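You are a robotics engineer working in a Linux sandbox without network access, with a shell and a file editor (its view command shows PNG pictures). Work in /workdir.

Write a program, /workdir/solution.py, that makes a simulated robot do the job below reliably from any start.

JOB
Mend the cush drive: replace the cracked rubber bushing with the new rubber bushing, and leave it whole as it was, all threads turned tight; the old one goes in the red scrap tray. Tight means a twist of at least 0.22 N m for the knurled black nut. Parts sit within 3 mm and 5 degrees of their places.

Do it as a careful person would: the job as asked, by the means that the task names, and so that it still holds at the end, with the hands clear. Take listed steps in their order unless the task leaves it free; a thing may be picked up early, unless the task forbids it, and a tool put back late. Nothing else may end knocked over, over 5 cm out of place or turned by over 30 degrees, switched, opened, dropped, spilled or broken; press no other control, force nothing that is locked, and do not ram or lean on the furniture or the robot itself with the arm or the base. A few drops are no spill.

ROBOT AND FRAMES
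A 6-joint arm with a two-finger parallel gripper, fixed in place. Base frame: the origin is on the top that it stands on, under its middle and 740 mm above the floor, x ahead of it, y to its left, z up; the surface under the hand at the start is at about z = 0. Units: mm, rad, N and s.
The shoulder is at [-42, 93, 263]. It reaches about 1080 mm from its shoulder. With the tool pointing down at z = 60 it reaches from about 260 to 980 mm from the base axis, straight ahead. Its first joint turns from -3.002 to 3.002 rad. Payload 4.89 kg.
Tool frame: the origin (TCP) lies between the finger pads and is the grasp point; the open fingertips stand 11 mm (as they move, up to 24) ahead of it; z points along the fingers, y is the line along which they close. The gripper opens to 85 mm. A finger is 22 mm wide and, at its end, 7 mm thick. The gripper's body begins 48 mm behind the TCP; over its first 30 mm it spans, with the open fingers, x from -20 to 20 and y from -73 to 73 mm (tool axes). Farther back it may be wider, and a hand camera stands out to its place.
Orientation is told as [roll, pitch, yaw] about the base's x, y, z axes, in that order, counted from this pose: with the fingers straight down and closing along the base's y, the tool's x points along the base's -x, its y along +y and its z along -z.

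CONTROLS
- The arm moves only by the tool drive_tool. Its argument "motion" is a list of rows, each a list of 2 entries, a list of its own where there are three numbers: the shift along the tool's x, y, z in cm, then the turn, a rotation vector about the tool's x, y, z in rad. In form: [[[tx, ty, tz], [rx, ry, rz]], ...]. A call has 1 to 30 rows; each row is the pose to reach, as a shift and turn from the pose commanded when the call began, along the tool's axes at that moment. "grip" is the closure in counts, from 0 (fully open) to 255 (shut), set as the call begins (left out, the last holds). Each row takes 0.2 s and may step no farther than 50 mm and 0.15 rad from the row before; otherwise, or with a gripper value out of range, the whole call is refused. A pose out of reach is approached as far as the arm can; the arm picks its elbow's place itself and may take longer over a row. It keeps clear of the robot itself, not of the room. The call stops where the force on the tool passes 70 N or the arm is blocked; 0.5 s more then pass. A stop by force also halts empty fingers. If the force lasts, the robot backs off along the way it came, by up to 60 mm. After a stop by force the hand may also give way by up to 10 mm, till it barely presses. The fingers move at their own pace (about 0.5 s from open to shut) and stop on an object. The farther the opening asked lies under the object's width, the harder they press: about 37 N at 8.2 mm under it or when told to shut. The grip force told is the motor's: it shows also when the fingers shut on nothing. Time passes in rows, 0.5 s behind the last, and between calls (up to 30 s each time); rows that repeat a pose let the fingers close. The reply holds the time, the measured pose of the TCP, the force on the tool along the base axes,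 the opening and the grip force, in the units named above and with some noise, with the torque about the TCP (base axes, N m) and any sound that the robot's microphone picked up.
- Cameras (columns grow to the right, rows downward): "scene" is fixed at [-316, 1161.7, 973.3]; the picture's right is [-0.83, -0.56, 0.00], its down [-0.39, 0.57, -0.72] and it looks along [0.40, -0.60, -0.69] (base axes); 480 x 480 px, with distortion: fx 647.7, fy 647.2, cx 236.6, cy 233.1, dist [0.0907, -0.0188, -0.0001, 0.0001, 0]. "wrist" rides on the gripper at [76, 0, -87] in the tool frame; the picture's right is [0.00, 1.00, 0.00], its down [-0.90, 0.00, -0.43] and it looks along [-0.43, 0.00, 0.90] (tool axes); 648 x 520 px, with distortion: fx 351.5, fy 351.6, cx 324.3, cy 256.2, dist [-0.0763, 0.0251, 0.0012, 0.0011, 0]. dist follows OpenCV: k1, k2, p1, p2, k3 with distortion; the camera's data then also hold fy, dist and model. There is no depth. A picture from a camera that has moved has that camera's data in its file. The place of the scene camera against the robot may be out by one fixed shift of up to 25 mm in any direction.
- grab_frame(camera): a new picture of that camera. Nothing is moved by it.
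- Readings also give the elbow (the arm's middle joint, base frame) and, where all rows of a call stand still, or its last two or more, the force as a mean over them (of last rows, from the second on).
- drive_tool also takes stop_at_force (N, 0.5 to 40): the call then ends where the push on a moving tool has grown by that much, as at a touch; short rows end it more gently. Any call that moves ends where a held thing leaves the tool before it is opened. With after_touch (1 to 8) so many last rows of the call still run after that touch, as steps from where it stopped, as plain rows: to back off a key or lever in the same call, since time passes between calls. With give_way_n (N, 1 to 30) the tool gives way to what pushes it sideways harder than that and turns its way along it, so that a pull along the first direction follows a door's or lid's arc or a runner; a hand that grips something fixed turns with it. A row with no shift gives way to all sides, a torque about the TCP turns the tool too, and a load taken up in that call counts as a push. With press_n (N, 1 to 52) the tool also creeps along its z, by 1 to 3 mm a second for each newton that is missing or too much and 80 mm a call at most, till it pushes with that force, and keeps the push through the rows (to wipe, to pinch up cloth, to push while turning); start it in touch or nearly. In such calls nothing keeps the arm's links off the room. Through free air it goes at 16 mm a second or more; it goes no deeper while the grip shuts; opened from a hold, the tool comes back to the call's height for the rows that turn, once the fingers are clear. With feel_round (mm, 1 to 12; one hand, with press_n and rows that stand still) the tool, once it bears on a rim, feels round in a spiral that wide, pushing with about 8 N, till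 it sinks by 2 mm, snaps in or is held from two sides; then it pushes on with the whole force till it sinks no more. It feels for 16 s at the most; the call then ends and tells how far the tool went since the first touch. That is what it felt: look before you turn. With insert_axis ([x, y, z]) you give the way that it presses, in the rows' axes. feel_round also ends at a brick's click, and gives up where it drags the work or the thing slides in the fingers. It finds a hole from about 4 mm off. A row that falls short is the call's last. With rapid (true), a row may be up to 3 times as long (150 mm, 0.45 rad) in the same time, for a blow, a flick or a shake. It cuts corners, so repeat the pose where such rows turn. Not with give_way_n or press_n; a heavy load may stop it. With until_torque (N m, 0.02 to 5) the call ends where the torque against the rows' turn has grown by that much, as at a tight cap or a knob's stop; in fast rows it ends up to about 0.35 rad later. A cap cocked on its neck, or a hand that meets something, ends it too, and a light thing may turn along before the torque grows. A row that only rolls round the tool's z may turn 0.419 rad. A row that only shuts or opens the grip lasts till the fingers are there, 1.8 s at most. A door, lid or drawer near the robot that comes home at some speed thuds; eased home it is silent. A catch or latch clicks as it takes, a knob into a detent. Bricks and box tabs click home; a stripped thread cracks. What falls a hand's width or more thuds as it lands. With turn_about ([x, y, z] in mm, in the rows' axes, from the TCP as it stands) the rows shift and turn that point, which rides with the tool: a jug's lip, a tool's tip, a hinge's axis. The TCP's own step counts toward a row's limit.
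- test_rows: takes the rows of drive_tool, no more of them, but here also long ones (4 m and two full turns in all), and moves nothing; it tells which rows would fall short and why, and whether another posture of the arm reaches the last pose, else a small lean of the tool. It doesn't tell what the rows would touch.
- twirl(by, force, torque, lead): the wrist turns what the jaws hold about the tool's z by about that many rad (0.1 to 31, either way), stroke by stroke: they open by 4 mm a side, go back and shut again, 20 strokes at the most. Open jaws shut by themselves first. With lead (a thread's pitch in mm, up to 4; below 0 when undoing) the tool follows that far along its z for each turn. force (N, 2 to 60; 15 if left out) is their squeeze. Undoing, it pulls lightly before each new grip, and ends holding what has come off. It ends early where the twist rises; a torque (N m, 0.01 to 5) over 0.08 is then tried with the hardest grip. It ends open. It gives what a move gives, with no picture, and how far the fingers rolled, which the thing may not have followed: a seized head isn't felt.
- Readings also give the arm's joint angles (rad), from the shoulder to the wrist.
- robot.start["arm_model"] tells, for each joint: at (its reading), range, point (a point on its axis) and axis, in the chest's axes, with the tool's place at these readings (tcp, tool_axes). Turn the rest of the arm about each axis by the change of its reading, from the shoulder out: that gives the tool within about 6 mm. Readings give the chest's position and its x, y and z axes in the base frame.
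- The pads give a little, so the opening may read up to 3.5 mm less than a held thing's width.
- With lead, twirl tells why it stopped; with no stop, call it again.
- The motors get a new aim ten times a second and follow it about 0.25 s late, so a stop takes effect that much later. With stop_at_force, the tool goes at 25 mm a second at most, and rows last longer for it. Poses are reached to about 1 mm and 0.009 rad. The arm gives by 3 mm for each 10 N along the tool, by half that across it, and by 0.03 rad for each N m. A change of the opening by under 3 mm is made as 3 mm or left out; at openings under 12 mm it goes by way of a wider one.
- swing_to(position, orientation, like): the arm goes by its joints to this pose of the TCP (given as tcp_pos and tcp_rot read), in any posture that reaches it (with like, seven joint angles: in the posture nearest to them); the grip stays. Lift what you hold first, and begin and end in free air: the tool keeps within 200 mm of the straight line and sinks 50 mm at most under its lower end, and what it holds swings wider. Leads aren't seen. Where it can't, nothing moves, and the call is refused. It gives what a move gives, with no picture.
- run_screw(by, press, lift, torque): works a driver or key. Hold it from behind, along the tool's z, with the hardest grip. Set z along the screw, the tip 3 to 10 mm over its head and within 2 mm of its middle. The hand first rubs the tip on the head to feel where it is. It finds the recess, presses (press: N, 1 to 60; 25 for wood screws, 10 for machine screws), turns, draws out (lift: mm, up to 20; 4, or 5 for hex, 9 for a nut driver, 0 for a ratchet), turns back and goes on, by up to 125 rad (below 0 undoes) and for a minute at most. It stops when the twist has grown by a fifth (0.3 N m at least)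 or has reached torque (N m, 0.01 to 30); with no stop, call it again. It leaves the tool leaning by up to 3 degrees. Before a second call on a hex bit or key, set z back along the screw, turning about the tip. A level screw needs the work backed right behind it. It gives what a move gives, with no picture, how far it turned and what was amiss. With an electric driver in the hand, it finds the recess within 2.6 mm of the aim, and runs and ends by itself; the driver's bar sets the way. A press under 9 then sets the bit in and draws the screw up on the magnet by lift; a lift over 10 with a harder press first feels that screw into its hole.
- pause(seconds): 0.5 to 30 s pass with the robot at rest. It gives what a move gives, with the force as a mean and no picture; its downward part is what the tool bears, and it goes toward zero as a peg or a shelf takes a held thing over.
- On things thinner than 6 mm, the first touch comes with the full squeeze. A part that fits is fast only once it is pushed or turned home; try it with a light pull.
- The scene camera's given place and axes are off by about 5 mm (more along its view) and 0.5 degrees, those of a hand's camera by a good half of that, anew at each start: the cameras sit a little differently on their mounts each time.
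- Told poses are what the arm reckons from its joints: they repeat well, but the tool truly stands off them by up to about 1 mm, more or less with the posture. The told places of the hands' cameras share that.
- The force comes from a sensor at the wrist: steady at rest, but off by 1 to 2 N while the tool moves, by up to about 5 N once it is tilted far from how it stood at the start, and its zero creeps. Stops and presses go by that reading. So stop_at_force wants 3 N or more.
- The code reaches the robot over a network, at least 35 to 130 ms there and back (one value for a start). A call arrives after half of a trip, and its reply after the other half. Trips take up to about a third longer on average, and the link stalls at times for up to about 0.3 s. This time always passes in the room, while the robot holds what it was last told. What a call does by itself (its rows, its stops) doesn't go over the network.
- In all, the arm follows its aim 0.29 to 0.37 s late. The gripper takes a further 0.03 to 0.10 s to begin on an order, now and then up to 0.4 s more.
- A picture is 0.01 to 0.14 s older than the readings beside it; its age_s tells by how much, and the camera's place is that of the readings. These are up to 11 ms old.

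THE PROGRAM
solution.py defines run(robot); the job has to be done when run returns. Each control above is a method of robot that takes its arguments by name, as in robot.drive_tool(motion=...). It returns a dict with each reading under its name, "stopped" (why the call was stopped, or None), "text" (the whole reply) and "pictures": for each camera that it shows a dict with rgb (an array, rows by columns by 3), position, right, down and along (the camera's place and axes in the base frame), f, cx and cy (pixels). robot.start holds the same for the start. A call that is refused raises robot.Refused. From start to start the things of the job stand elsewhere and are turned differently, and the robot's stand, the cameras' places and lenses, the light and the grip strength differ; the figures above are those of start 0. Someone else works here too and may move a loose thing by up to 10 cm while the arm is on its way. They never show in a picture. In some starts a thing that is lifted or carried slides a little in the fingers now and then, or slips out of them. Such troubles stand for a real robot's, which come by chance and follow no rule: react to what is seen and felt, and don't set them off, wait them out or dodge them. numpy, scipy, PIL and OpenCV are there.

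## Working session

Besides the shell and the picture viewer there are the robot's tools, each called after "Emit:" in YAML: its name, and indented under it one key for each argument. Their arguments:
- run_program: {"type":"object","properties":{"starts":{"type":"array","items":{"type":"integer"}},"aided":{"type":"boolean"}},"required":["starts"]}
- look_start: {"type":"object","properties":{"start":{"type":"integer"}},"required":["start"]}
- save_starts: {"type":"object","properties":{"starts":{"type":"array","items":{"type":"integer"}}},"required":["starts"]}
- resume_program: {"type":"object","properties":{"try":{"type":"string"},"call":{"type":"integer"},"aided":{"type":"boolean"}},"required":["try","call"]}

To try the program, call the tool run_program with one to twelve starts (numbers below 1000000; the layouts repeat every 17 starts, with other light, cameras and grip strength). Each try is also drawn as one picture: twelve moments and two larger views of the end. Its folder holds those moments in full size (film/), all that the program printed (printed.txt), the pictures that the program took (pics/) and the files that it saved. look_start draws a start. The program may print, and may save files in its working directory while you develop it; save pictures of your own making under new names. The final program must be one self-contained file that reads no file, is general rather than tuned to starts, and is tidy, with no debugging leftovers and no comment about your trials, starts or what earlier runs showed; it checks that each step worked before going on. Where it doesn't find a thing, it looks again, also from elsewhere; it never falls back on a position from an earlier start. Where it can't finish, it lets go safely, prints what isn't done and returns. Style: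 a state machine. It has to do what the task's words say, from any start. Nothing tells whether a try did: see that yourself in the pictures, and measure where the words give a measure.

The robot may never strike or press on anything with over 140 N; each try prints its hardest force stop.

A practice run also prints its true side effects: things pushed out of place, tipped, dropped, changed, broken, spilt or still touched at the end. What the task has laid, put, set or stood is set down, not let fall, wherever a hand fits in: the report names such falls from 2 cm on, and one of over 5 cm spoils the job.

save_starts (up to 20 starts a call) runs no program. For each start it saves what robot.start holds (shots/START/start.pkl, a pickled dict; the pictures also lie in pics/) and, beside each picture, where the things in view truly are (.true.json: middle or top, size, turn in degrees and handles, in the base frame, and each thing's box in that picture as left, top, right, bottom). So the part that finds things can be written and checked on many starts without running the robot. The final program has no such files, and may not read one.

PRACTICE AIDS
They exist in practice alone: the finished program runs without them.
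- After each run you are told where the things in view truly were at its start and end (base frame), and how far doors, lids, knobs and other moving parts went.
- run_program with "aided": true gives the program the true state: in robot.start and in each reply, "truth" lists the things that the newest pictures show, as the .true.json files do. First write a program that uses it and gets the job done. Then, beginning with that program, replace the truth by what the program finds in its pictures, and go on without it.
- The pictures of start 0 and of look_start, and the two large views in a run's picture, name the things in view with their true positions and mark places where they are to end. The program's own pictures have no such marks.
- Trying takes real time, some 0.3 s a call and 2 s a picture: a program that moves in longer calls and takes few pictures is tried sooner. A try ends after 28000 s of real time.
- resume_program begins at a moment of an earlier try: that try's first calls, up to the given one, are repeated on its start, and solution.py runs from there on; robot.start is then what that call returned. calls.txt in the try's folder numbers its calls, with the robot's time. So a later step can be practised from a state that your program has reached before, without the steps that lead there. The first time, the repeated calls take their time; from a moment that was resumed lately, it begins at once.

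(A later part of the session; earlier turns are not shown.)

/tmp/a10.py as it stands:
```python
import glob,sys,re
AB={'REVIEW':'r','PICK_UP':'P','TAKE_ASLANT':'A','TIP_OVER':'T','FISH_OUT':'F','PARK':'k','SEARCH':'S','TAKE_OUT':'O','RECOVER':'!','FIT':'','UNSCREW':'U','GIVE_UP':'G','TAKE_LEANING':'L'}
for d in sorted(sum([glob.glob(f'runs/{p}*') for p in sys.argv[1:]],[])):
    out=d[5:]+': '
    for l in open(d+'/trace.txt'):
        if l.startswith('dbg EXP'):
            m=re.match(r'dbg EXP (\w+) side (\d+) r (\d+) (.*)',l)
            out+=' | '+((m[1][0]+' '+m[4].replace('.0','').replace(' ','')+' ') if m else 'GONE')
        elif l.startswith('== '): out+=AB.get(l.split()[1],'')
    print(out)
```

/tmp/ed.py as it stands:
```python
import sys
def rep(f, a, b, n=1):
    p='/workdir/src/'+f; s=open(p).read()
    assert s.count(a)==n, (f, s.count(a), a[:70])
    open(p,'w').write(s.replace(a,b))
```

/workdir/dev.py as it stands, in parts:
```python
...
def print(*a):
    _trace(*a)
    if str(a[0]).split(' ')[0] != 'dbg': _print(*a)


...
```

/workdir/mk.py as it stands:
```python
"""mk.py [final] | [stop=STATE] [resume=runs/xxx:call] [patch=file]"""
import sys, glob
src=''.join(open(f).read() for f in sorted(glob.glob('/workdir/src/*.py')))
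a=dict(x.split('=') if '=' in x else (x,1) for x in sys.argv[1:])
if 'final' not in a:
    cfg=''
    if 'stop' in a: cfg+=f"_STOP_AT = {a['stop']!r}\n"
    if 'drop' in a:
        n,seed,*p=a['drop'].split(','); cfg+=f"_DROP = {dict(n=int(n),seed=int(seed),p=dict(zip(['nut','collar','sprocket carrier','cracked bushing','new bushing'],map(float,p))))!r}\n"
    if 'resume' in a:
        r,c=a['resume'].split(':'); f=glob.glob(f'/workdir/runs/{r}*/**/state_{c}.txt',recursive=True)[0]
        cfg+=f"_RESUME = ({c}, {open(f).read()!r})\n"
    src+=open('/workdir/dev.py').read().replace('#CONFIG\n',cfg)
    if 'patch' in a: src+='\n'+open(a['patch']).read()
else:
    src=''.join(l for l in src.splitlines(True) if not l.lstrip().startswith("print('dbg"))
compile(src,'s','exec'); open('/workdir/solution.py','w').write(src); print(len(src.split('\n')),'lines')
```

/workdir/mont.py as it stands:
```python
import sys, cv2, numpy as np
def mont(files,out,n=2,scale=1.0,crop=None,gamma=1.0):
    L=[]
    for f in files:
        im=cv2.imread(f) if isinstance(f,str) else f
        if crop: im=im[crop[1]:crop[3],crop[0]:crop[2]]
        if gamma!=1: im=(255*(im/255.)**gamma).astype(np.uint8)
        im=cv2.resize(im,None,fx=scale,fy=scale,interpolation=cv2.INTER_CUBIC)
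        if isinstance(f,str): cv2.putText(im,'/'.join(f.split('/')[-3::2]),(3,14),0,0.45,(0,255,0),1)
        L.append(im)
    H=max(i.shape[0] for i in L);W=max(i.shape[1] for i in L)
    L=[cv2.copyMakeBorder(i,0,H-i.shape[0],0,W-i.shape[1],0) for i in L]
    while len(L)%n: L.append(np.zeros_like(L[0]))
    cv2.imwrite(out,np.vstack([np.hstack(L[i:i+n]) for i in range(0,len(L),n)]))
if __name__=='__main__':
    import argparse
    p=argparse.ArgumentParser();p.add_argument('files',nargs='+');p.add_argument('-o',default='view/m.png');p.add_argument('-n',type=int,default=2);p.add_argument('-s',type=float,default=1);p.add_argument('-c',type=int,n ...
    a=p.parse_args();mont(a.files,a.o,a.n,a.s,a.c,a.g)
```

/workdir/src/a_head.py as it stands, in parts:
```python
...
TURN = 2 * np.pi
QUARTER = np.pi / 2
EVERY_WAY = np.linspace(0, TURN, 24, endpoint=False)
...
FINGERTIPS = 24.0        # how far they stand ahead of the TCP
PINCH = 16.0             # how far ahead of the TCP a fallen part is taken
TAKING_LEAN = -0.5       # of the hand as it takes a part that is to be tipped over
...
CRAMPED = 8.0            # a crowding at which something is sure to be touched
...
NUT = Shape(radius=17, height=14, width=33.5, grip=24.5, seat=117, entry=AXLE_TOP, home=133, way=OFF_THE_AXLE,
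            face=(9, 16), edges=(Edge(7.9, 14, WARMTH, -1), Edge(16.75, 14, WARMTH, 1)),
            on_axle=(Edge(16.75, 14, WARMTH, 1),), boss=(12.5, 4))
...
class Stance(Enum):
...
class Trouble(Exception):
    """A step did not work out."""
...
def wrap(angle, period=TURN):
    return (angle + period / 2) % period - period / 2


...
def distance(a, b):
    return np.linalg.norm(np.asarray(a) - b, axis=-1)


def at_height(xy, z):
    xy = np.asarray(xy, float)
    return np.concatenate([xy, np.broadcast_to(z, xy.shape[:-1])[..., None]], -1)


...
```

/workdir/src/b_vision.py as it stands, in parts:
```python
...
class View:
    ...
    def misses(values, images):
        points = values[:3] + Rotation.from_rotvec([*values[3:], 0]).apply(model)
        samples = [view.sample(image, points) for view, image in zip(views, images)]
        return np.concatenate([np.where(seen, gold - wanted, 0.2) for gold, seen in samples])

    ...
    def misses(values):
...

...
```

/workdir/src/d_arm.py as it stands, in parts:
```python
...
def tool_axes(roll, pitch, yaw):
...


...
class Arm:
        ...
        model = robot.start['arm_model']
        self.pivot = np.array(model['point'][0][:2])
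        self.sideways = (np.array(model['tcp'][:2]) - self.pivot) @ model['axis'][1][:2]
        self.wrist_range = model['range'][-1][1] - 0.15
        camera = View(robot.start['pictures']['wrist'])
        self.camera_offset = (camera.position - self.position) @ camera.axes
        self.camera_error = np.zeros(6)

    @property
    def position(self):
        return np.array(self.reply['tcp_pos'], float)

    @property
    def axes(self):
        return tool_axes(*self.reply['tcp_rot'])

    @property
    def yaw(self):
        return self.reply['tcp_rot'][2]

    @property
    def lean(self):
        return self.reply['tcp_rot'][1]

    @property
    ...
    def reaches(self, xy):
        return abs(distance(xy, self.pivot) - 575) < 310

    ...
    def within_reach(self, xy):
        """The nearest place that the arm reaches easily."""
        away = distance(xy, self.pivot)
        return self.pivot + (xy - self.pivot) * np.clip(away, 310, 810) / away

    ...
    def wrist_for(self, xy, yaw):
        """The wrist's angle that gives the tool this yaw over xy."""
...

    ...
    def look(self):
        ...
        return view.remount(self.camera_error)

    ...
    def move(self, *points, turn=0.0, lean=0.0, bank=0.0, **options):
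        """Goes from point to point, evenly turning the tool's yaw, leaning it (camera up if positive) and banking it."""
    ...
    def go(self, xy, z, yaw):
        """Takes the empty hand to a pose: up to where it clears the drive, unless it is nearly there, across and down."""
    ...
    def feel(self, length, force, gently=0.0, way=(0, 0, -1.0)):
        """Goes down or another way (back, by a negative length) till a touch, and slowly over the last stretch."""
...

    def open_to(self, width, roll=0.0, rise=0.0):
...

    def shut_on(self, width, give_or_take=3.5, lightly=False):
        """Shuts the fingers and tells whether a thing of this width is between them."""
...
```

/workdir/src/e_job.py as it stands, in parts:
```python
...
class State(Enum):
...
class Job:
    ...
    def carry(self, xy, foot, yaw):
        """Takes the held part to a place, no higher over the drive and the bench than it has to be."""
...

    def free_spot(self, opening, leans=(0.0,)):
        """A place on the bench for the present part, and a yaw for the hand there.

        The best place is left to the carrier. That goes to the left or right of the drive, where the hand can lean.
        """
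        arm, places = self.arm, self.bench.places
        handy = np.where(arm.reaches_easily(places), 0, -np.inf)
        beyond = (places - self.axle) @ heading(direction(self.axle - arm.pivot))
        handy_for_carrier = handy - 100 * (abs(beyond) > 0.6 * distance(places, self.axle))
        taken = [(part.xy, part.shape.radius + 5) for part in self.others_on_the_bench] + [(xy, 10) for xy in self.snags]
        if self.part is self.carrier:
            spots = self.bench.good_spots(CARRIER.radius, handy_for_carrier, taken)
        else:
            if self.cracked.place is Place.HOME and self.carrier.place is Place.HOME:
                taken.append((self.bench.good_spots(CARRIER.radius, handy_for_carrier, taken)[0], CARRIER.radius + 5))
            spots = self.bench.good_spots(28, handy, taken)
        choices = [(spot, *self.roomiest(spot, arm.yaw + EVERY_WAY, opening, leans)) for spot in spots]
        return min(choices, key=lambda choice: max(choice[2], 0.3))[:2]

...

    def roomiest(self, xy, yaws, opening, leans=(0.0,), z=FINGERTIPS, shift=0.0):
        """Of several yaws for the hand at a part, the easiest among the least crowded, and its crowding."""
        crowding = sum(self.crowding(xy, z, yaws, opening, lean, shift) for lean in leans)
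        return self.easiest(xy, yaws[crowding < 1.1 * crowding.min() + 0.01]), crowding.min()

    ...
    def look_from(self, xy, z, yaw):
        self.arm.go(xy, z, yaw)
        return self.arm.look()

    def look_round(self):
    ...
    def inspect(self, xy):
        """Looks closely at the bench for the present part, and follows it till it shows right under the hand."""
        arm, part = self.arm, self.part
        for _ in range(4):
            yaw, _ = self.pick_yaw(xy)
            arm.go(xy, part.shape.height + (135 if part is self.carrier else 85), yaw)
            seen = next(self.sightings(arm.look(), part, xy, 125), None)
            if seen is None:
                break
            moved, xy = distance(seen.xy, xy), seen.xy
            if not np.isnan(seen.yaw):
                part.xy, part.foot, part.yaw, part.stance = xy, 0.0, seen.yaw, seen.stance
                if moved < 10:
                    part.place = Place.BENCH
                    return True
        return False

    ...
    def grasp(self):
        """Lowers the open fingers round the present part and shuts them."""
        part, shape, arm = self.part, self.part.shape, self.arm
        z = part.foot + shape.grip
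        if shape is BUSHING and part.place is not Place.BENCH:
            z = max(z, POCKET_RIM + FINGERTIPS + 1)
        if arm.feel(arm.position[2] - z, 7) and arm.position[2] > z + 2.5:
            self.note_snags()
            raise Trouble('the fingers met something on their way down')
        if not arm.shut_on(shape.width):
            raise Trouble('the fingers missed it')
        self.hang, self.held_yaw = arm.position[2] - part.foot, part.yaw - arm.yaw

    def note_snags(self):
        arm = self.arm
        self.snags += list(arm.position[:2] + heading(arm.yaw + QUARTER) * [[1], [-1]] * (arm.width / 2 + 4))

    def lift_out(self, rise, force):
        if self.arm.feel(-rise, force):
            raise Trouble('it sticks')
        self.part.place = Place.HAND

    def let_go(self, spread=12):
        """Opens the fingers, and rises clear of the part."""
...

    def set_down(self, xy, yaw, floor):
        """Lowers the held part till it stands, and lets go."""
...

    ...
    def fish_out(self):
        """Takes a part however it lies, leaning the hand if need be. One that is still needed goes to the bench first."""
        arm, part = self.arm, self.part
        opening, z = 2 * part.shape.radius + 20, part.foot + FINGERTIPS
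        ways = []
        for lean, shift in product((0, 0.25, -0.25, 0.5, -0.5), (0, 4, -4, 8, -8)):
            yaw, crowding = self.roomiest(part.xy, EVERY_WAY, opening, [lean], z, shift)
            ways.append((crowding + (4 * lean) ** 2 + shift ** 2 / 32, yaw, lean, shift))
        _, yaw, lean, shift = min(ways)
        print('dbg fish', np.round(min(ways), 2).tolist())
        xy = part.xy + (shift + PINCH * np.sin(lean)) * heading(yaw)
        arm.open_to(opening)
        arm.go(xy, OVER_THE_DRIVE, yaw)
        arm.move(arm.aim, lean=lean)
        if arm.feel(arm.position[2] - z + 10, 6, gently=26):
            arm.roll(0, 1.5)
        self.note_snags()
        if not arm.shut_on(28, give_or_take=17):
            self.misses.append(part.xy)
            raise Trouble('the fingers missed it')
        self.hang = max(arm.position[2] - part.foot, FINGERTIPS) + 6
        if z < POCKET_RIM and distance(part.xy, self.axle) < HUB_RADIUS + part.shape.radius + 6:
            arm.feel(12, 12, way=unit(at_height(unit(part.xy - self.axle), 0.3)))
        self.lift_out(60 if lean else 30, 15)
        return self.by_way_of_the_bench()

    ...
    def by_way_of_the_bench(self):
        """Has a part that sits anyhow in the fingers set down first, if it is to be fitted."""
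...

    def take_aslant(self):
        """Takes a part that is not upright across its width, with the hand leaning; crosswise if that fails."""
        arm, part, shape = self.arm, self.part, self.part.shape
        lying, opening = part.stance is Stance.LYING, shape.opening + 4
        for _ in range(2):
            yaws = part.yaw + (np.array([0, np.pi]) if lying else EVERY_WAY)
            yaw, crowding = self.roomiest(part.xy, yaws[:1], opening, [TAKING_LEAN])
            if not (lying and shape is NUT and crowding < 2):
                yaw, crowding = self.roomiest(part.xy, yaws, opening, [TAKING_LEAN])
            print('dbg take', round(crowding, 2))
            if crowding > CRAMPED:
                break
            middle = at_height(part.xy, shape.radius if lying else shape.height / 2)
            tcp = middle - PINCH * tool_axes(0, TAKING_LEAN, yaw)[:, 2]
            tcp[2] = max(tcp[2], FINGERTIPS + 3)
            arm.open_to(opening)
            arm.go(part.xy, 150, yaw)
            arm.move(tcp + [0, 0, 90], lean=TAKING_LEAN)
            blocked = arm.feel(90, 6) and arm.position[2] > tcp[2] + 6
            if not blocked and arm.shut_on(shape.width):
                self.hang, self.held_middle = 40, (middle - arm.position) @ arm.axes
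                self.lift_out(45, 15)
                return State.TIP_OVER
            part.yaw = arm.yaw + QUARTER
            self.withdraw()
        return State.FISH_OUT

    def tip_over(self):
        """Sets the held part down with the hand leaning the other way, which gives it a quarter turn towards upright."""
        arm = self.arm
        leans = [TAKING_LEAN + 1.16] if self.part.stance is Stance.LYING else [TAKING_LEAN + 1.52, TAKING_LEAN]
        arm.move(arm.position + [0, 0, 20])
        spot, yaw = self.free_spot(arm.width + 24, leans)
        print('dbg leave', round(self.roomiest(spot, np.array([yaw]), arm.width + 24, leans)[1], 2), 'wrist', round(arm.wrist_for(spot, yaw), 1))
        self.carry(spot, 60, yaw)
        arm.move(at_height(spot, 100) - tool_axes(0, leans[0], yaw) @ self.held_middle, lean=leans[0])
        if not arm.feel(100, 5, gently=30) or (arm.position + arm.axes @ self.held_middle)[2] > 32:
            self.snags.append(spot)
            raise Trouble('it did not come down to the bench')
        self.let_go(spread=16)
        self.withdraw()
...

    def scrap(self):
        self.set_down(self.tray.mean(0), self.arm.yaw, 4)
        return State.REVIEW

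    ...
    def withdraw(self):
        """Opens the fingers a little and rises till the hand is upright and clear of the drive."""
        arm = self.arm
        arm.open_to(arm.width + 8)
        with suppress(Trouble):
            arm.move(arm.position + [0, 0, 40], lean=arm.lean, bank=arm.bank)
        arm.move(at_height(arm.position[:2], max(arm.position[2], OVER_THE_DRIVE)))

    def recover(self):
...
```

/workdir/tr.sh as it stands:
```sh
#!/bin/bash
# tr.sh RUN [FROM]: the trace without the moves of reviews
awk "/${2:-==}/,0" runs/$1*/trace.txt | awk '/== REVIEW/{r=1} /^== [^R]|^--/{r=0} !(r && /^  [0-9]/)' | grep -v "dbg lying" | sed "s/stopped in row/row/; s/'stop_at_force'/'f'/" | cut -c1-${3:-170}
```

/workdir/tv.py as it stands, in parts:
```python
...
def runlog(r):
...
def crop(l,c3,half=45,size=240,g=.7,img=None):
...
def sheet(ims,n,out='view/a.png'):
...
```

```bash
cd /tmp; cat > /tmp/e53.py <<'E'
from ed import rep
rep('d_arm.py','''        """The nearest place that the arm reaches easily."""''','''        """The nearest place that the hand can look down from."""''')
rep('d_arm.py','np.clip(away, 310, 810)','np.clip(away, 420, 810)')
rep('d_arm.py','return abs(distance(xy, self.pivot) - 575) < 310','return abs(distance(xy, self.pivot) - 585) < 300')
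rep('e_job.py','''    def free_spot(self, opening, leans=(0.0,)):
        """A place on the bench for the present part, and a yaw for the hand there.
''','''    def free_spot(self, opening, poses=((0, 0),)):
        """A place on the bench for the present part, and a yaw at which the hand has room there in some poses.
''')
rep('e_job.py','arm.yaw + EVERY_WAY, opening, leans)) for spot in spots]','arm.yaw + EVERY_WAY, opening, poses)) for spot in spots]')
rep('e_job.py','''    def roomiest(self, xy, yaws, opening, leans=(0.0,), z=FINGERTIPS, shift=0.0):
        """Of several yaws for the hand at a part, the easiest among the least crowded, and its crowding."""
        crowding = sum(self.crowding(xy, z, yaws, opening, lean, shift) for lean in leans)
''','''    def roomiest(self, xy, yaws, opening, poses=((0, 0),), z=FINGERTIPS, shift=0.0):
        """Of several yaws for the hand at a part, the easiest among the least crowded, and its crowding.

        A pose that the hand has to take there is a turn from that yaw and a lean.
        """
        crowding = sum(self.crowding(xy, z, yaws + turn, opening, lean, shift) for turn, lean in poses)
''')
rep('e_job.py','EVERY_WAY, opening, [lean], z, shift)','EVERY_WAY, opening, [(0, lean)], z, shift)')
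rep('e_job.py','''            if not np.isnan(seen.yaw):
                part.xy, part.foot, part.yaw, part.stance = xy, 0.0, seen.yaw, seen.stance
''','''            if not np.isnan(seen.yaw):
                known = part.stance is seen.stance is Stance.LYING
                part.yaw += wrap(seen.yaw - part.yaw, part.shape.lookalike if known else TURN)
                part.xy, part.foot, part.stance = xy, 0.0, seen.stance
''')
rep('a_head.py','''    @property
    def opening(self):
        return self.width + 12
''','''    @property
    def opening(self):
        return self.width + 12

    @property
    def lookalike(self):
        """The turn after which the lying part looks much the same. A pale one mirrors the wood and so seems square."""
        return QUARTER if self.pale else np.pi
''')
rep('e_job.py','''    def lift_out(self, rise, force):''','''    def shut_on_anyhow(self):
        """Shuts the fingers on the present part, and works out from their opening how it lies between them."""
        arm, part = self.arm, self.part
        if not arm.shut_on(28, give_or_take=17):
            self.misses.append(part.xy)
            raise Trouble('the fingers missed it')
        across = QUARTER * (abs(arm.width - part.shape.height) < abs(arm.width - part.shape.width))
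        self.held_yaw = across + np.pi * (np.cos(part.yaw - arm.yaw - across) < 0)
        self.hang = max(arm.position[2] - part.foot, FINGERTIPS) + 6
        return not across

    def lift_out(self, rise, force):''')
rep('e_job.py','''        if not arm.shut_on(28, give_or_take=17):
            self.misses.append(part.xy)
            raise Trouble('the fingers missed it')
        self.hang = max(arm.position[2] - part.foot, FINGERTIPS) + 6
        if z <''','''        self.shut_on_anyhow()
        if z <''')
s=open('/workdir/src/e_job.py').read()
def swap(a,b,new):
    global s
    i,j=s.index(a),s.index(b); assert i<j
    s=s[:i]+new+s[j:]
swap('    def take_aslant(self):','    def scrap(self):','''    def take_aslant(self):
        """Takes a part that is not upright with the hand leaning. If that won't do, it is laid down handier first."""
        arm, part, shape = self.arm, self.part, self.part.shape
        lying, opening = part.stance is Stance.LYING, shape.opening + 4
        yaws = part.yaw + (np.array([0] if shape is NUT else [0, np.pi]) if lying else EVERY_WAY)
        yaw, crowding = self.roomiest(part.xy, yaws, opening, [(0, TAKING_LEAN)])
        print('dbg take', round(crowding, 2))
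        if crowding > CRAMPED:
            return State.FISH_OUT
        middle = at_height(part.xy, shape.radius if lying else shape.height / 2)
        tcp = middle - PINCH * tool_axes(0, TAKING_LEAN, yaw)[:, 2]
        tcp[2] = max(tcp[2], FINGERTIPS + 3)
        arm.open_to(opening)
        arm.go(part.xy, 150, yaw)
        arm.move(tcp + [0, 0, 90], lean=TAKING_LEAN)
        if arm.feel(90, 6) and arm.position[2] > tcp[2] + 6:
            self.withdraw()
            return State.FISH_OUT
        by_its_width = self.shut_on_anyhow()
        self.held_middle = (middle - arm.position) @ arm.axes
        self.lift_out(45, 15)
        return State.TIP_OVER if by_its_width else self.by_way_of_the_bench()

    def tip_over(self):
        """Sets the held part down with the hand leaning the other way, which gives it a quarter turn towards upright."""
        arm, part = self.arm, self.part
        lying = part.stance is Stance.LYING
        lean = TAKING_LEAN + (1.16 if lying else 1.52)
        arm.move(arm.position + [0, 0, 20])
        spot, yaw = self.free_spot(arm.width + 24, [(0, lean)] + [(0, TAKING_LEAN)] * (not lying))
        print('dbg leave', round(self.roomiest(spot, np.array([yaw]), arm.width + 24, [(0, lean)])[1], 2), 'wrist', round(arm.wrist_for(spot, yaw), 1))
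        self.carry(spot, 66, yaw)
        arm.move(at_height(spot, 100) - tool_axes(0, lean, yaw) @ self.held_middle, lean=lean)
        if not arm.feel(100, 5, gently=30) or (arm.position + arm.axes @ self.held_middle)[2] > 32:
            self.snags.append(spot)
            raise Trouble('it did not come down to the bench')
        part.stance, self.held_yaw = Stance.UPRIGHT if lying else Stance.LYING, 0.0
        self.let_go(spread=16)
        self.withdraw()
        return State.REVIEW

    def park(self):
        """Sets the held part down; a lying one in such a way that it can be taken aslant."""
        lying = self.part.stance is Stance.LYING and self.part is not self.carrier
        self.set_down(*self.free_spot(self.part.shape.opening, [(0, 0)] + [(self.held_yaw, TAKING_LEAN)] * lying), 0)
        return State.REVIEW

''')
open('/workdir/src/e_job.py','w').write(s)
rep('e_job.py','''        self.arm.go(xy, z, yaw)
        return self.arm.look()
''','''        with suppress(Trouble):
            self.arm.go(xy, z, yaw)
        return self.arm.look()
''')
E
python3 /tmp/e53.py; cd /workdir; python3 mk.py patch=/tmp/p4.py; grep -A14 "EXP nut side.*None" runs/038_start46/trace.txt | cut -c1-200 | grep -v "^  [0-9]* t" | head -20;  grep -B12 "FISH_OUT (nut): the fingers missed" runs/038_start46/trace.txt | cut -c1-150; grep -B12 "FISH_OUT (collar): the fingers missed" runs/038_start45/trace.txt | cut -c1-150
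```

```text
1765 lines
dbg EXP nut side 0 r 17 None
-- nut BENCH INVERTED [ 402.7 -265.1] foot 0.0 yaw 0 goal HOME tries 1 (after call 688)
== PICK_UP nut (after call 688)
  691 PIC
PICK_UP (nut): it is not where it was
== RECOVER nut (after call 691)
== REVIEW nut (after call 694)
  844 t1447.9 2r {'grip': 255} p[618.1,-451.8,27.0] r[0.003,-0.499,1.301] q-2.4 F[0.59,-0.13,0.84] T0.1 w0.0  
  845 t1449.3 2r {'grip': 231} p[618.0,-451.8,26.9] r[0.003,-0.499,1.301] q-2.4 F[0.49,-0.14,0.73] T0.11 w8.1  
  846 t1450.5 2r  p[618.1,-451.6,67.2] r[0.003,-0.499,1.301] q-2.4 F[0.8,-0.2,0.2] T0.1 w8.1  
  847 t1452.3 5r  p[618.1,-452.2,184.8] r[0.0,-0.004,1.302] q-2.2 F[1.0,-0.2,0.0] T0.03 w8.1  
== FISH_OUT nut (after call 847)
dbg fish [0.06, 1.57, 0.0, 0.0]
  848 t1454.1 2r {'grip': 93} p[618.1,-452.2,184.5] r[0.002,-0.004,1.302] q-2.2 F[0.84,-0.19,-0.07] T0.04 w54.4  
  849 t1455.7 4r  p[620.3,-443.7,183.5] r[0.007,0.002,1.572] q-2.4 F[0.8,-0.2,0.4] T0.03 w54.4  
  850 t1456.9 2r  p[620.3,-443.8,183.6] r[0.0,-0.005,1.573] q-2.4 F[1.0,-0.2,0.2] T0.03 w54.4  
  851 t1466.0 16r {'stop_at_force': 6} p[620.7,-444.3,19.1] r[0.002,-0.004,1.573] q-2.4 F[1.3,0.1,1.8] T0.05 w54.4 TOUCH 
  852 t1467.0 1r  p[621.0,-444.5,20.0] r[0.0,-0.005,1.573] q-2.4 F[0.8,0.0,0.5] T0.04 w54.4  
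  853 t1468.6 2r {'grip': 255} p[621.0,-444.8,23.0] r[0.002,-0.002,1.573] q-2.4 F[-0.04,0.86,5.52] T0.03 w0.0  
FISH_OUT (nut): the fingers missed it
  623 t1042.2 2r {'stop_at_force': 6} p[481.2,242.9,49.2] r[-0.003,-0.501,-1.551] q2.1 F[0.4,0.1,2.4] T-0.05 w42.8 TOUCH 
  624 t1043.6 2r {'grip': 103} p[480.3,243.5,49.1] r[-0.003,-0.501,-1.551] q2.1 F[0.6,0.18,1.38] T-0.05 w50.8  
  625 t1044.7 2r  p[480.4,243.7,89.5] r[-0.002,-0.499,-1.551] q2.1 F[0.5,0.5,0.6] T-0.05 w50.8  
  626 t1046.5 5r  p[480.7,244.0,184.7] r[0.004,0.0,-1.553] q1.8 F[-0.3,0.2,0.3] T0.0 w50.8  
== FISH_OUT collar (after call 626)
dbg fish [0.06, 4.71, 0.0, 0.0]
  627 t1048.0 2r {'grip': 117} p[480.8,243.9,184.7] r[0.004,0.0,-1.553] q1.8 F[-0.28,0.22,0.22] T0.0 w45.6  
  628 t1049.2 2r  p[480.1,235.4,183.4] r[-0.003,0.005,-1.571] q1.8 F[0.0,0.4,0.5] T0.0 w45.6  
  629 t1050.3 2r  p[480.2,235.4,183.4] r[-0.003,0.005,-1.571] q1.8 F[0.0,0.2,0.5] T-0.01 w45.6  
  630 t1056.9 16r {'stop_at_force': 6} p[480.3,235.3,46.2] r[0.0,0.0,-1.571] q1.8 F[0.2,0.4,2.2] T0.04 w45.6 TOUCH 
  631 t1057.8 1r  p[480.0,235.1,47.2] r[0.002,0.0,-1.571] q1.8 F[0.0,0.3,0.6] T0.04 w45.6  
  632 t1059.2 2r {'grip': 255} p[480.0,235.1,47.6] r[0.002,0.0,-1.571] q1.8 F[0.07,0.4,1.47] T0.03 w0.0  
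FISH_OUT (collar): the fingers missed it
```

```bash
cd /tmp; cat > /tmp/e54.py <<'E'
from ed import rep
rep('e_job.py','''        if arm.feel(arm.position[2] - z, 7) and arm.position[2] > z + 2.5:
            self.note_snags()
            raise Trouble('the fingers met something on their way down')
        if not arm.shut_on(shape.width):''','''        self.reach_down(z, 2.5)
        if not arm.shut_on(shape.width):''')
rep('e_job.py','''    def note_snags(self):''','''    def reach_down(self, z, slack):
        if self.arm.feel(self.arm.position[2] - z, 7) and self.arm.position[2] > z + slack:
            self.note_snags()
            raise Trouble('the fingers met something on their way down')

    def note_snags(self):''')
rep('e_job.py','''        if arm.feel(90, 6) and arm.position[2] > tcp[2] + 6:
            self.withdraw()
            return State.FISH_OUT
''','''        self.reach_down(tcp[2], 6)
''')
E
python3 /tmp/e54.py; cd /workdir; python3 mk.py patch=/tmp/p4.py
```

```text
1766 lines
```

Emit:
run_program:
  starts: [33,37,39,44,46,47]
  aided: true

```text
start 33: the program ran to its end; ended at 2143 s after 1333 calls; force stops 1, the hardest at 70 N; side effects: none; picture: runs/040_start33/film.png
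truly, at the start (base frame, mm): new rubber bushing middle [207.0, 775.0, 16.0], turned -93.0 degrees; black rubber bushing middle [175.0, 580.0, 61.0], turned -90.0 degrees; gold sprocket carrier middle [205.0, 550.0, 78.0], turned -90.0 degrees; axle collar middle [205.0, 550.0, 108.0], turned -90.0 degrees; knurled black nut middle [205.0, 550.0, 124.0], turned -90.0 degrees; red scrap tray inside top [190.0, 340.0, 4.0], turned -90.0 degrees; blue brake shoes box middle [-5.0, 770.0, 16.0], turned -88.0 degrees; leaflet middle [423.0, 497.0, 133.0], turned -90.0 degrees
truly, at the end (base frame, mm): new rubber bushing middle [207.0, 775.0, 16.0], turned -93.0 degrees; black rubber bushing middle [175.0, 579.0, 61.0], turned -92.0 degrees; gold sprocket carrier middle [205.0, 550.0, 78.0], turned -89.0 degrees; axle collar middle [205.0, 492.0, 101.0], turned 91.0 degrees; knurled black nut middle [153.0, 702.0, 7.0], turned -3.0 degrees; red scrap tray inside top [190.0, 340.0, 4.0], turned -90.0 degrees; leaflet middle [426.0, 497.0, 133.0], turned -90.0 degrees; red scrap tray middle [190.0, 340.0, 15.0], turned -90.0 degrees; blue brake shoes box middle [-5.0, 770.0, 16.0], turned -88.0 degrees
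FISH_OUT (collar): stopped in row 2: the force on the tool passed its limit at 70 N (the readings are from after the stop); the commanded pose is now the measured one
FISH_OUT (collar): the part slipped out of the fingers

start 37: the program ran to its end; ended at 1400 s after 889 calls; force stops 0; side effects: cd nut on the floor; picture: runs/040_start37/film.png
truly, at the start (base frame, mm): new rubber bushing middle [398.0, -404.0, 16.0], turned 25.0 degrees; black rubber bushing middle [576.0, -315.0, 61.0], turned -45.0 degrees; black rubber bushing middle [492.0, -315.0, 61.0], turned -45.0 degrees; gold sprocket carrier middle [534.0, -315.0, 78.0], turned -45.0 degrees; axle collar middle [534.0, -315.0, 108.0], turned -45.0 degrees; knurled black nut middle [534.0, -315.0, 124.0], turned -45.0 degrees; cracked rubber bushing middle [534.0, -357.0, 61.0], turned -45.0 degrees; red scrap tray inside top [672.0, -474.0, 4.0], turned -45.0 degrees; blue brake shoes box middle [230.0, -308.0, 16.0], turned -43.0 degrees; leaflet middle [699.0, -62.0, 133.0], turned -61.0 degrees
truly, at the end (base frame, mm): new rubber bushing middle [398.0, -404.0, 16.0], turned 25.0 degrees; black rubber bushing middle [576.0, -316.0, 61.0], turned -45.0 degrees; black rubber bushing middle [492.0, -315.0, 61.0], turned -45.0 degrees; gold sprocket carrier middle [534.0, -315.0, 78.0], turned -45.0 degrees; axle collar middle [950.0, -446.0, 13.0], turned -26.0 degrees; cracked rubber bushing middle [534.0, -358.0, 61.0], turned -45.0 degrees; red scrap tray inside top [674.0, -476.0, 4.0], turned -46.0 degrees; leaflet middle [699.0, -62.0, 133.0], turned -61.0 degrees; red scrap tray middle [674.0, -476.0, 15.0], turned -46.0 degrees; blue brake shoes box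 middle [230.0, -308.0, 16.0], turned -43.0 degrees

start 39: the program ran to its end; ended at 1729 s after 1004 calls; force stops 0; side effects: none; picture: runs/040_start39/film.png
truly, at the start (base frame, mm): new rubber bushing middle [463.0, -138.0, 16.0], turned -42.0 degrees; black rubber bushing middle [570.0, -174.0, 61.0], turned 0.0 degrees; gold sprocket carrier middle [600.0, -145.0, 78.0], turned 0.0 degrees; axle collar middle [600.0, -145.0, 108.0], turned 0.0 degrees; knurled black nut middle [600.0, -145.0, 124.0], turned 0.0 degrees; red scrap tray inside top [810.0, -160.0, 4.0], turned 0.0 degrees; blue brake shoes box middle [380.0, -355.0, 16.0], turned 2.0 degrees
truly, at the end (base frame, mm): new rubber bushing middle [460.0, -138.0, 16.0], turned -44.0 degrees; black rubber bushing middle [570.0, -175.0, 61.0], turned 0.0 degrees; gold sprocket carrier middle [600.0, -145.0, 78.0], turned 1.0 degrees; axle collar middle [561.0, -164.0, 107.0], turned 122.0 degrees; knurled black nut middle [448.0, -233.0, 7.0], turned 56.0 degrees; red scrap tray inside top [815.0, -159.0, 4.0], turned -1.0 degrees; red scrap tray middle [815.0, -159.0, 15.0], turned -1.0 degrees; leaflet middle [709.0, 156.0, 133.0], turned 7.0 degrees; blue brake shoes box middle [380.0, -355.0, 16.0], turned 2.0 degrees

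start 44: the program ran to its end; ended at 1763 s after 1038 calls; force stops 0; side effects: cd collar on the floor; picture: runs/040_start44/film.png
truly, at the start (base frame, mm): new rubber bushing middle [893.0, -121.0, 16.0], turned -179.0 degrees; black rubber bushing middle [630.0, -85.0, 61.0], turned 180.0 degrees; black rubber bushing middle [630.0, -25.0, 61.0], turned 180.0 degrees; gold sprocket carrier middle [600.0, -55.0, 78.0], turned 180.0 degrees; axle collar middle [600.0, -55.0, 108.0], turned 180.0 degrees; knurled black nut middle [600.0, -55.0, 124.0], turned 180.0 degrees; red scrap tray inside top [390.0, -40.0, 4.0], turned 180.0 degrees; leaflet middle [660.0, -318.0, 133.0], turned 174.0 degrees; red scrap tray middle [390.0, -40.0, 15.0], turned 180.0 degrees
truly, at the end (base frame, mm): new rubber bushing middle [893.0, -121.0, 16.0], turned -179.0 degrees; black rubber bushing middle [630.0, -85.0, 61.0], turned 180.0 degrees; black rubber bushing middle [631.0, -26.0, 61.0], turned 180.0 degrees; gold sprocket carrier middle [600.0, -55.0, 78.0], turned 180.0 degrees; knurled black nut middle [492.0, -52.0, 7.0], turned -11.0 degrees; red scrap tray inside top [388.0, -40.0, 4.0], turned 180.0 degrees; leaflet middle [660.0, -318.0, 133.0], turned 174.0 degrees; red scrap tray middle [388.0, -40.0, 15.0], turned 180.0 degrees; blue brake shoes box middle [820.0, 155.0, 16.0], turned -178.0 degrees

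start 46: the program ran to its end; ended at 1419 s after 841 calls; force stops 0; side effects: none; picture: runs/040_start46/film.png
truly, at the start (base frame, mm): new rubber bushing middle [645.0, -273.0, 16.0], turned 76.0 degrees; black rubber bushing middle [492.0, -399.0, 61.0], turned 135.0 degrees; black rubber bushing middle [534.0, -357.0, 61.0], turned 135.0 degrees; gold sprocket carrier middle [492.0, -357.0, 78.0], turned 135.0 degrees; axle collar middle [492.0, -357.0, 108.0], turned 135.0 degrees; knurled black nut middle [492.0, -357.0, 124.0], turned 135.0 degrees; cracked rubber bushing middle [492.0, -315.0, 61.0], turned 135.0 degrees; red scrap tray inside top [354.0, -198.0, 4.0], turned 135.0 degrees; small yellow marked gear middle [484.0, -25.0, 9.0], turned 130.0 degrees; red scrap tray middle [354.0, -198.0, 15.0], turned 135.0 degrees
truly, at the end (base frame, mm): new rubber bushing middle [645.0, -273.0, 16.0], turned 76.0 degrees; black rubber bushing middle [492.0, -399.0, 61.0], turned 135.0 degrees; gold sprocket carrier middle [492.0, -357.0, 78.0], turned 135.0 degrees; axle collar middle [530.0, -528.0, 9.0], turned 125.0 degrees; knurled black nut middle [620.0, -449.0, 7.0], turned -61.0 degrees; red scrap tray inside top [354.0, -198.0, 4.0], turned 135.0 degrees; blue brake shoes box middle [796.0, -364.0, 16.0], turned 137.0 degrees; leaflet middle [267.0, -585.0, 133.0], turned 122.0 degrees; red scrap tray middle [354.0, -198.0, 15.0], turned 135.0 degrees
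PICK_UP (collar): it is not where it was
SEARCH (collar): it is nowhere to be seen within reach
SEARCH (collar): it is nowhere to be seen within reach
FISH_OUT (nut): the fingers missed it
FISH_OUT (nut): the fingers missed it
FISH_OUT (nut): the fingers missed it
FISH_OUT (nut): the fingers missed it
FISH_OUT (nut): the fingers missed it

start 47: the program ran to its end; ended at 1561 s after 986 calls; force stops 0; side effects: none; picture: runs/040_start47/film.png
truly, at the start (base frame, mm): new rubber bushing middle [291.0, 696.0, 16.0], turned -148.0 degrees; black rubber bushing middle [185.0, 630.0, 61.0], turned -90.0 degrees; black rubber bushing middle [125.0, 630.0, 61.0], turned -90.0 degrees; gold sprocket carrier middle [155.0, 600.0, 78.0], turned -90.0 degrees; axle collar middle [155.0, 600.0, 108.0], turned -90.0 degrees; knurled black nut middle [155.0, 600.0, 124.0], turned -90.0 degrees; cracked rubber bushing middle [125.0, 570.0, 61.0], turned -90.0 degrees; red scrap tray inside top [140.0, 390.0, 4.0], turned -90.0 degrees; small yellow marked gear middle [-75.0, 360.0, 9.0], turned -96.0 degrees
truly, at the end (base frame, mm): new rubber bushing middle [291.0, 696.0, 16.0], turned -148.0 degrees; black rubber bushing middle [185.0, 629.0, 61.0], turned -92.0 degrees; black rubber bushing middle [126.0, 630.0, 61.0], turned -89.0 degrees; gold sprocket carrier middle [155.0, 600.0, 78.0], turned -91.0 degrees; axle collar middle [149.0, 549.0, 101.0], turned -162.0 degrees; knurled black nut middle [143.0, 756.0, 7.0], turned -3.0 degrees; red scrap tray inside top [140.0, 389.0, 4.0], turned -90.0 degrees; red scrap tray middle [140.0, 389.0, 15.0], turned -90.0 degrees; leaflet middle [487.0, 698.0, 133.0], turned -101.0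 degrees; blue brake shoes box middle [-55.0, 820.0, 16.0], turned -88.0 degrees
PICK_UP (collar): it has been moved
```

```bash
cd /workdir; python3 /tmp/a10.py 040; grep -B9 -A4 "passed its limit" runs/040_start33/trace.txt | head -16| cut -c1-170; python3 /tmp/a6.py 040 | cut -c1-150; ./tr.sh 040_start46 "it is not where it was" | grep -v "^  [0-9]* t\|PIC$" | head -30
```

```text
040_start33: UkrOkrPr | c ([48,8],101,180) FkrPr | c ([55,2],101,0) FkrSPr | c ([32,111],13,90) FkrPATrPr | c ([75,111],13,90) FkrPATrPr | c ([-51,1],101,0) FkrSPr | c ([104,-1],13,90) FkrSPAFkrPAkrPATrPr | c ([60,-1],101,1) FkrPr | c ([-260,54],13,90) PAFkrSPAF!rSPAFkrPAkrPATrPr | c ([-57,0],105,89) FkrSPAFkrPAkrPATrPr | c ([4,101],13,90) F!rFkrPATrPr | c ([58,0],101,180) 
040_start37: UkrOkrPr | c ([3,26],102,66) FkrSPATrPr | c ([112,36],9,180) FkrPr | c None Pr | c ([388,200],13,90)  | GONEPr | n ([-22,7],103,43) FkrPr | n None FkrPATrPATrPr | n ([1,92],7,0) FkrPr | n ([-59,1],99,1) FkrPr | n ([91,9],12,161) FkrPATrPATrPr | n ([-428,616],-733,0)  | GONE
040_start39: UkrOkrPr | c ([19,109],13,90) FkrPATrPr | c ([98,31],13,90) FkrPATrPr | c None FkrPr | c ([97,-33],9,180) FkrSPr | c ([47,-1],101,0) FkrSPr | c ([113,14],13,90) FkrSPATrPr | c ([6,45],101,0) FkrPr | c ([145,199],13,90) FkrPATrPr | c ([3,38],105,87) FkrPATrPr | c ([-139,120],13,90) PATrPr | c ([-39,-19],107,122) 
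040_start44: UkrOkrPr | c ([-79,155],13,90) FkrSPATrPr | c ([-45,-0],101,180) FkrPr | c ([-193,13],13,90) PAFkrSPATrPr | c ([55,-5],101,180) FkrPr | c ([45,1],101,0) FkrSPr | c ([-16,145],13,90) FkrSPATrPr | c ([-105,21],9,0) FkrPr | c ([52,119],13,90) PAFkrSPATrPr | c ([-1574,-2442],-727,90)  | GONEPr | n ([128,5],18,120) FkrPATrPATrPr | n ([108,-3],7,180) 
040_start46: UkrOkrPr | c ([-106,-5],9,180) FkrFkrPr | c ([-120,8],9,0) FkrSPr | c ([29,-0],102,59) FkrPATrPr | c ([88,-9],13,155) FkrP!rS!rSG | GONEPr | n ([23,4],104,40) FkrPr | n None FkrF!rF!rF!rF!rF!rG | GONE
040_start47: UkrOkrPr | c ([90,-23],13,90) FkrSPATrPr | c ([128,-2],13,90) FkrSPATrPr | c ([3,93],9,0) FkrSPr | c ([-59,-1],101,1) FkrSPr | c ([-46,-3],101,180) FkrSPr | c ([-1,28],102,126) FkrSPATrPr | c ([3,28],102,50) FkrPr | c ([113,-9],13,90) FkrPATrPr | c ([-48,-3],101,180) FkrPr | c ([-0,49],101,180) FkrP!rPr | c ([51,-6],101,0) 
dbg take 1000000000.05
== FISH_OUT collar (after call 845)
dbg fish [0.06, 2.62, 0.0, 0.0]
  846 t1359.6 2r {'grip': 117} p[64.3,378.8,102.9] r[-0.002,0.0,2.676] q-1.5 F[-0.52,0.13,-0.74] T0.01 w46.5  
  847 t1360.9 3r  p[64.2,378.9,183.8] r[-0.002,0.0,2.676] q-1.5 F[-0.7,-0.1,-1.3] T0.02 w46.5  
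  848 t1362.0 2r  p[64.0,379.9,183.5] r[-0.002,0.0,2.618] q-1.4 F[-0.1,-0.5,-0.1] T0.0 w46.5  
  849 t1363.1 2r  p[64.0,379.9,183.5] r[-0.002,0.0,2.618] q-1.4 F[-0.3,-0.4,-0.3] T0.0 w46.5  
  850 t1371.8 16r {'stop_at_force': 6} p[63.3,380.2,21.4] r[0.0,0.0,2.618] q-1.4 F[-0.6,0.1,-0.2] T0.03 w46.5 TOUCH 
  851 t1372.7 1r  p[63.2,380.1,22.5] r[-0.002,0.0,2.618] q-1.4 F[-1.2,-0.2,-0.5] T0.0 w46.5  
  852 t1374.6 2r {'grip': 255} p[63.2,380.3,24.1] r[-0.002,0.0,2.62] q-1.4 F[-0.85,-1.16,3.24] T0.01 w29.2 stopped in row 2: the force on the tool passed its limit at 70 
FISH_OUT (collar): stopped in row 2: the force on the tool passed its limit at 70 N (the readings are from after the stop); the commanded pose is now the measured one
== RECOVER collar (after call 852)
  853 t1376.2 2r {'grip': 144} p[63.2,380.2,23.6] r[0.0,0.0,2.62] q-1.4 F[-0.99,-0.68,-1.0] T0.01 w37.3  
  854 t1377.3 2r  p[63.1,379.9,63.1] r[0.0,0.0,2.62] q-1.4 F[-0.4,-0.3,-1.1] T0.01 w37.3  
  855 t1378.8 4r  p[63.1,380.2,183.0] r[0.0,0.0,2.62] q-1.4 F[-0.5,-0.3,-1.6] T-0.02 w37.3  
33 collar 271) true [32, 111] 13.0 tilt 90 | est [35, 107] 0.0 tcpz 24.1 yaw 90 w 17.9 []
33 collar 382) true [75, 111] 13.0 tilt 90 | est [80, 102] 0.0 tcpz 37.5 yaw 105 w 17.9 []
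PICK_UP (collar): it is not where it was
== RECOVER collar (after call 441)
== REVIEW collar (after call 444)
dbg seat 0.29 [0.  0.  6.5]
dbg stray 0.45 None
-- collar LOST UPRIGHT [ 529.2 -527.3] foot 0.0 yaw -0 goal HOME tries 4 (after call 460)
== SEARCH collar (after call 460)
dbg make_out 0.27 -0.55 -0.23 None
dbg make_out 0.5 -0.46 -0.75 Sighting(xy=array([ 528.2, -529.3]), stance=<Stance.LYING: 2>, yaw=np.float64(0.3490658503988659))
dbg make_out 0.85 -0.53 -0.23 Sighting(xy=array([ 528.9, -529. ]), stance=<Stance.UPRIGHT: 1>, yaw=0.0)
  462 PIC ([530.0, -528.0, 9.0], 125.0, 180)
dbg make_out 0.28 -0.45 -1.02 Sighting(xy=array([ 529.9, -528. ]), stance=<Stance.LYING: 2>, yaw=np.float64(0.6981317007977318))
dbg make_out 0.45 -0.52 0.12 None
dbg make_out 0.36 -0.84 -0.78 None
dbg make_out 0.27 -0.47 0.11 None
dbg make_out 0.78 -0.57 0.18 Sighting(xy=array([ 528.3, -528.7]), stance=<Stance.UPRIGHT: 1>, yaw=0.0)
dbg make_out 0.21 -0.5 0.41 None
  465 PIC ([530.0, -528.0, 9.0], 125.0, 180)
  467 PIC ([530.0, -528.0, 9.0], 125.0, 180)
dbg make_out 0.57 -0.47 -0.25 Sighting(xy=array([ 527.2, -529.3]), stance=<Stance.LYING: 2>, yaw=np.float64(2.0943951023931953))
dbg make_out 0.34 -0.51 0.21 None
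dbg make_out 0.33 -0.4 0.4 None
dbg make_out 0.23 -1.65 -0.0 None
dbg make_out 0.42 -1.31 0.17 None
dbg make_out 0.31 -1.18 0.24 None
  470 PIC ([530.0, -528.0, 9.0], 125.0, 180)
  472 PIC ([530.0, -528.0, 9.0], 125.0, 180)
dbg make_out 0.17 -0.49 0.52 None
dbg make_out 0.35 -1.59 -0.09 None
dbg make_out 0.33 -1.73 -0.01 NoneTraceback (most recent call last):
  File "/tmp/a6.py", line 17, in <module>
    foot=re.search(r'foot (\S+)',T[i-1]).group(1)
         ^^^^^^^^^^^^^^^^^^^^^^^^^^^^^^^^^^^^^
AttributeError: 'NoneType' object has no attribute 'group'
```

```bash
cd /workdir; ./tr.sh 040_start33 "EXP collar.*104.0, -1.0" 200 | grep -E "^-- |dbg take|dbg fish|255|make_out.*Sight|^== [TFP]|'grip': 1[01]" | grep -v "goal BENCH" | sed 's/Sighting(xy=array//; s/stance=<Stance.//; s/yaw=np.float64//' | cut -c1-130 | head -42; cat > /tmp/v6.py <<'E'
import sys; sys.path.insert(0,'/workdir')
from tv import *
L=runlog('040_start46'); ims=[]
for n,l in L.items():
    if 436<=n<=480 and l['cam']=='wrist' and distance(np.array(l['tcp'][:2]),[530,-528])<30:
        print(n,l['tcp'],l['rot'][2]); c=[530,-528,9]
        ims.append(crop(l,c,50,300,1)); ims.append(crop(l,c,50,300,1,lambda v:np.repeat((v.plain*255).astype(np.uint8)[...,None],3,2)))
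        last=l
ims=ims[:8]
ls=[l for l in L.values() if l['part']=='nut' and l['state']=='REVIEW'][-12:-6]
ims+=[crop(l,[*l['axle'],40],200,300,1) for l in ls[:4]]
sheet(ims,6)
E
python3 /tmp/v6.py
```

```text
-- collar ASTRAY LYING [204.8 445.1] foot 0.0 yaw 360 goal HOME tries 1 (after call 559)
== FISH_OUT collar (after call 559)
dbg fish [0.61, 1.57, 0.0, 0.0]
  560 t900.1 2r {'grip': 117} p[202.3,552.8,339.6] r[0.0,-0.004,2.686] q-1.6 F[-1.37,0.07,-0.5] T-0.01 w46.5  
  566 t915.3 2r {'grip': 255} p[204.8,445.3,23.8] r[0.0,-0.002,1.572] q-0.6 F[-1.21,-0.56,1.33] T0.0 w25.5  
== PARK collar (after call 567)
dbg make_out 0.24 -0.59 -0.24 ([ 65.1, 377.3]), LYING: 2>, (5.759586531581287))
dbg make_out 0.16 -0.59 0.46 ([ 64.1, 378.3]), LYING: 2>, (1.7453292519943295))
dbg make_out 0.28 -0.67 0.6 ([ 67.1, 379.3]), LYING: 2>, (0.3490658503988659))
-- collar BENCH LYING [ 67.1 379.3] foot 0.0 yaw 290 goal HOME tries 2 (after call 593)
== PICK_UP collar (after call 593)
dbg make_out 0.19 -0.65 0.62 ([ 66.1, 380.3]), LYING: 2>, (1.5707963267948966))
== TAKE_ASLANT collar (after call 596)
dbg take 1000000000.06
== FISH_OUT collar (after call 596)
dbg fish [0.06, 2.62, 0.0, 0.0]
  597 t960.9 2r {'grip': 117} p[67.1,380.3,103.1] r[0.003,-0.001,2.679] q-1.5 F[-0.87,0.3,-0.81] T0.01 w46.0  
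  603 t975.4 2r {'grip': 255} p[66.0,381.0,23.6] r[0.0,-0.001,2.621] q-1.4 F[-0.89,-1.55,2.3] T0.01 w29.7  
== PARK collar (after call 604)
dbg make_out 0.35 -0.63 0.33 ([ 58.8, 657.1]), LYING: 2>, (1.2217304763960306))
-- collar BENCH LYING [ 58.8 657.1] foot 0.0 yaw 70 goal HOME tries 3 (after call 628)
== PICK_UP collar (after call 628)
dbg make_out 0.34 -0.63 0.38 ([ 58.8, 658.1]), LYING: 2>, (1.2217304763960306))
== TAKE_ASLANT collar (after call 631)
dbg take 0.04
  638 t1029.0 2r {'grip': 255} p[56.1,651.0,27.1] r[0.0,-0.494,1.227] q0.2 F[-0.03,0.94,-0.01] T0.02 w17.9  
== PARK collar (after call 639)
dbg make_out 0.41 -0.65 0.68 ([ 64.8, 377.1]), LYING: 2>, (0.8726646259971648))
-- collar BENCH LYING [ 64.8 377.1] foot 0.0 yaw 320 goal HOME tries 4 (after call 663)
== PICK_UP collar (after call 663)
dbg make_out 0.38 -0.65 0.66 ([ 63.8, 377.1]), LYING: 2>, (0.8726646259971648))
== TAKE_ASLANT collar (after call 666)
dbg take 0.04
  673 t1086.5 2r {'grip': 255} p[58.2,382.4,27.0] r[0.0,-0.496,-0.7] q2.2 F[0.09,0.08,2.85] T0.01 w25.5  
== TIP_OVER collar (after call 674)
  682 t1108.8 2r {'grip': 108} p[64.5,659.6,71.0] r[0.0,0.658,0.611] q0.5 F[-1.63,0.08,-4.08] T0.06 w49.2  
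dbg make_out 0.88 -0.61 0.14 ([ 58.9, 655.3]), UPRIGHT: 1>, yaw=0.0)
-- collar BENCH UPRIGHT [ 58.9 655.3] foot 0.0 yaw 0 goal HOME tries 5 (after call 702)
== PICK_UP collar (after call 702)
dbg make_out 0.89 -0.62 0.12 ([ 58.9, 655.4]), UPRIGHT: 1>, yaw=0.0)
  708 t1141.5 2r {'grip': 255} p[58.7,655.6,26.6] r[-0.002,0.0,2.941] q-1.6 F[-0.8,-0.46,-0.45] T0.01 w26.0  
-- collar HAND UPRIGHT [ 58.9 655.4] foot 0.0 yaw 0 goal HOME tries 5 (after call 708)
438 [527.1, -530.5, 102.3] 0.671
441 [529.8, -527.4, 102.6] 0.671
462 [529.5, -529.1, 339.4] 0.67
```

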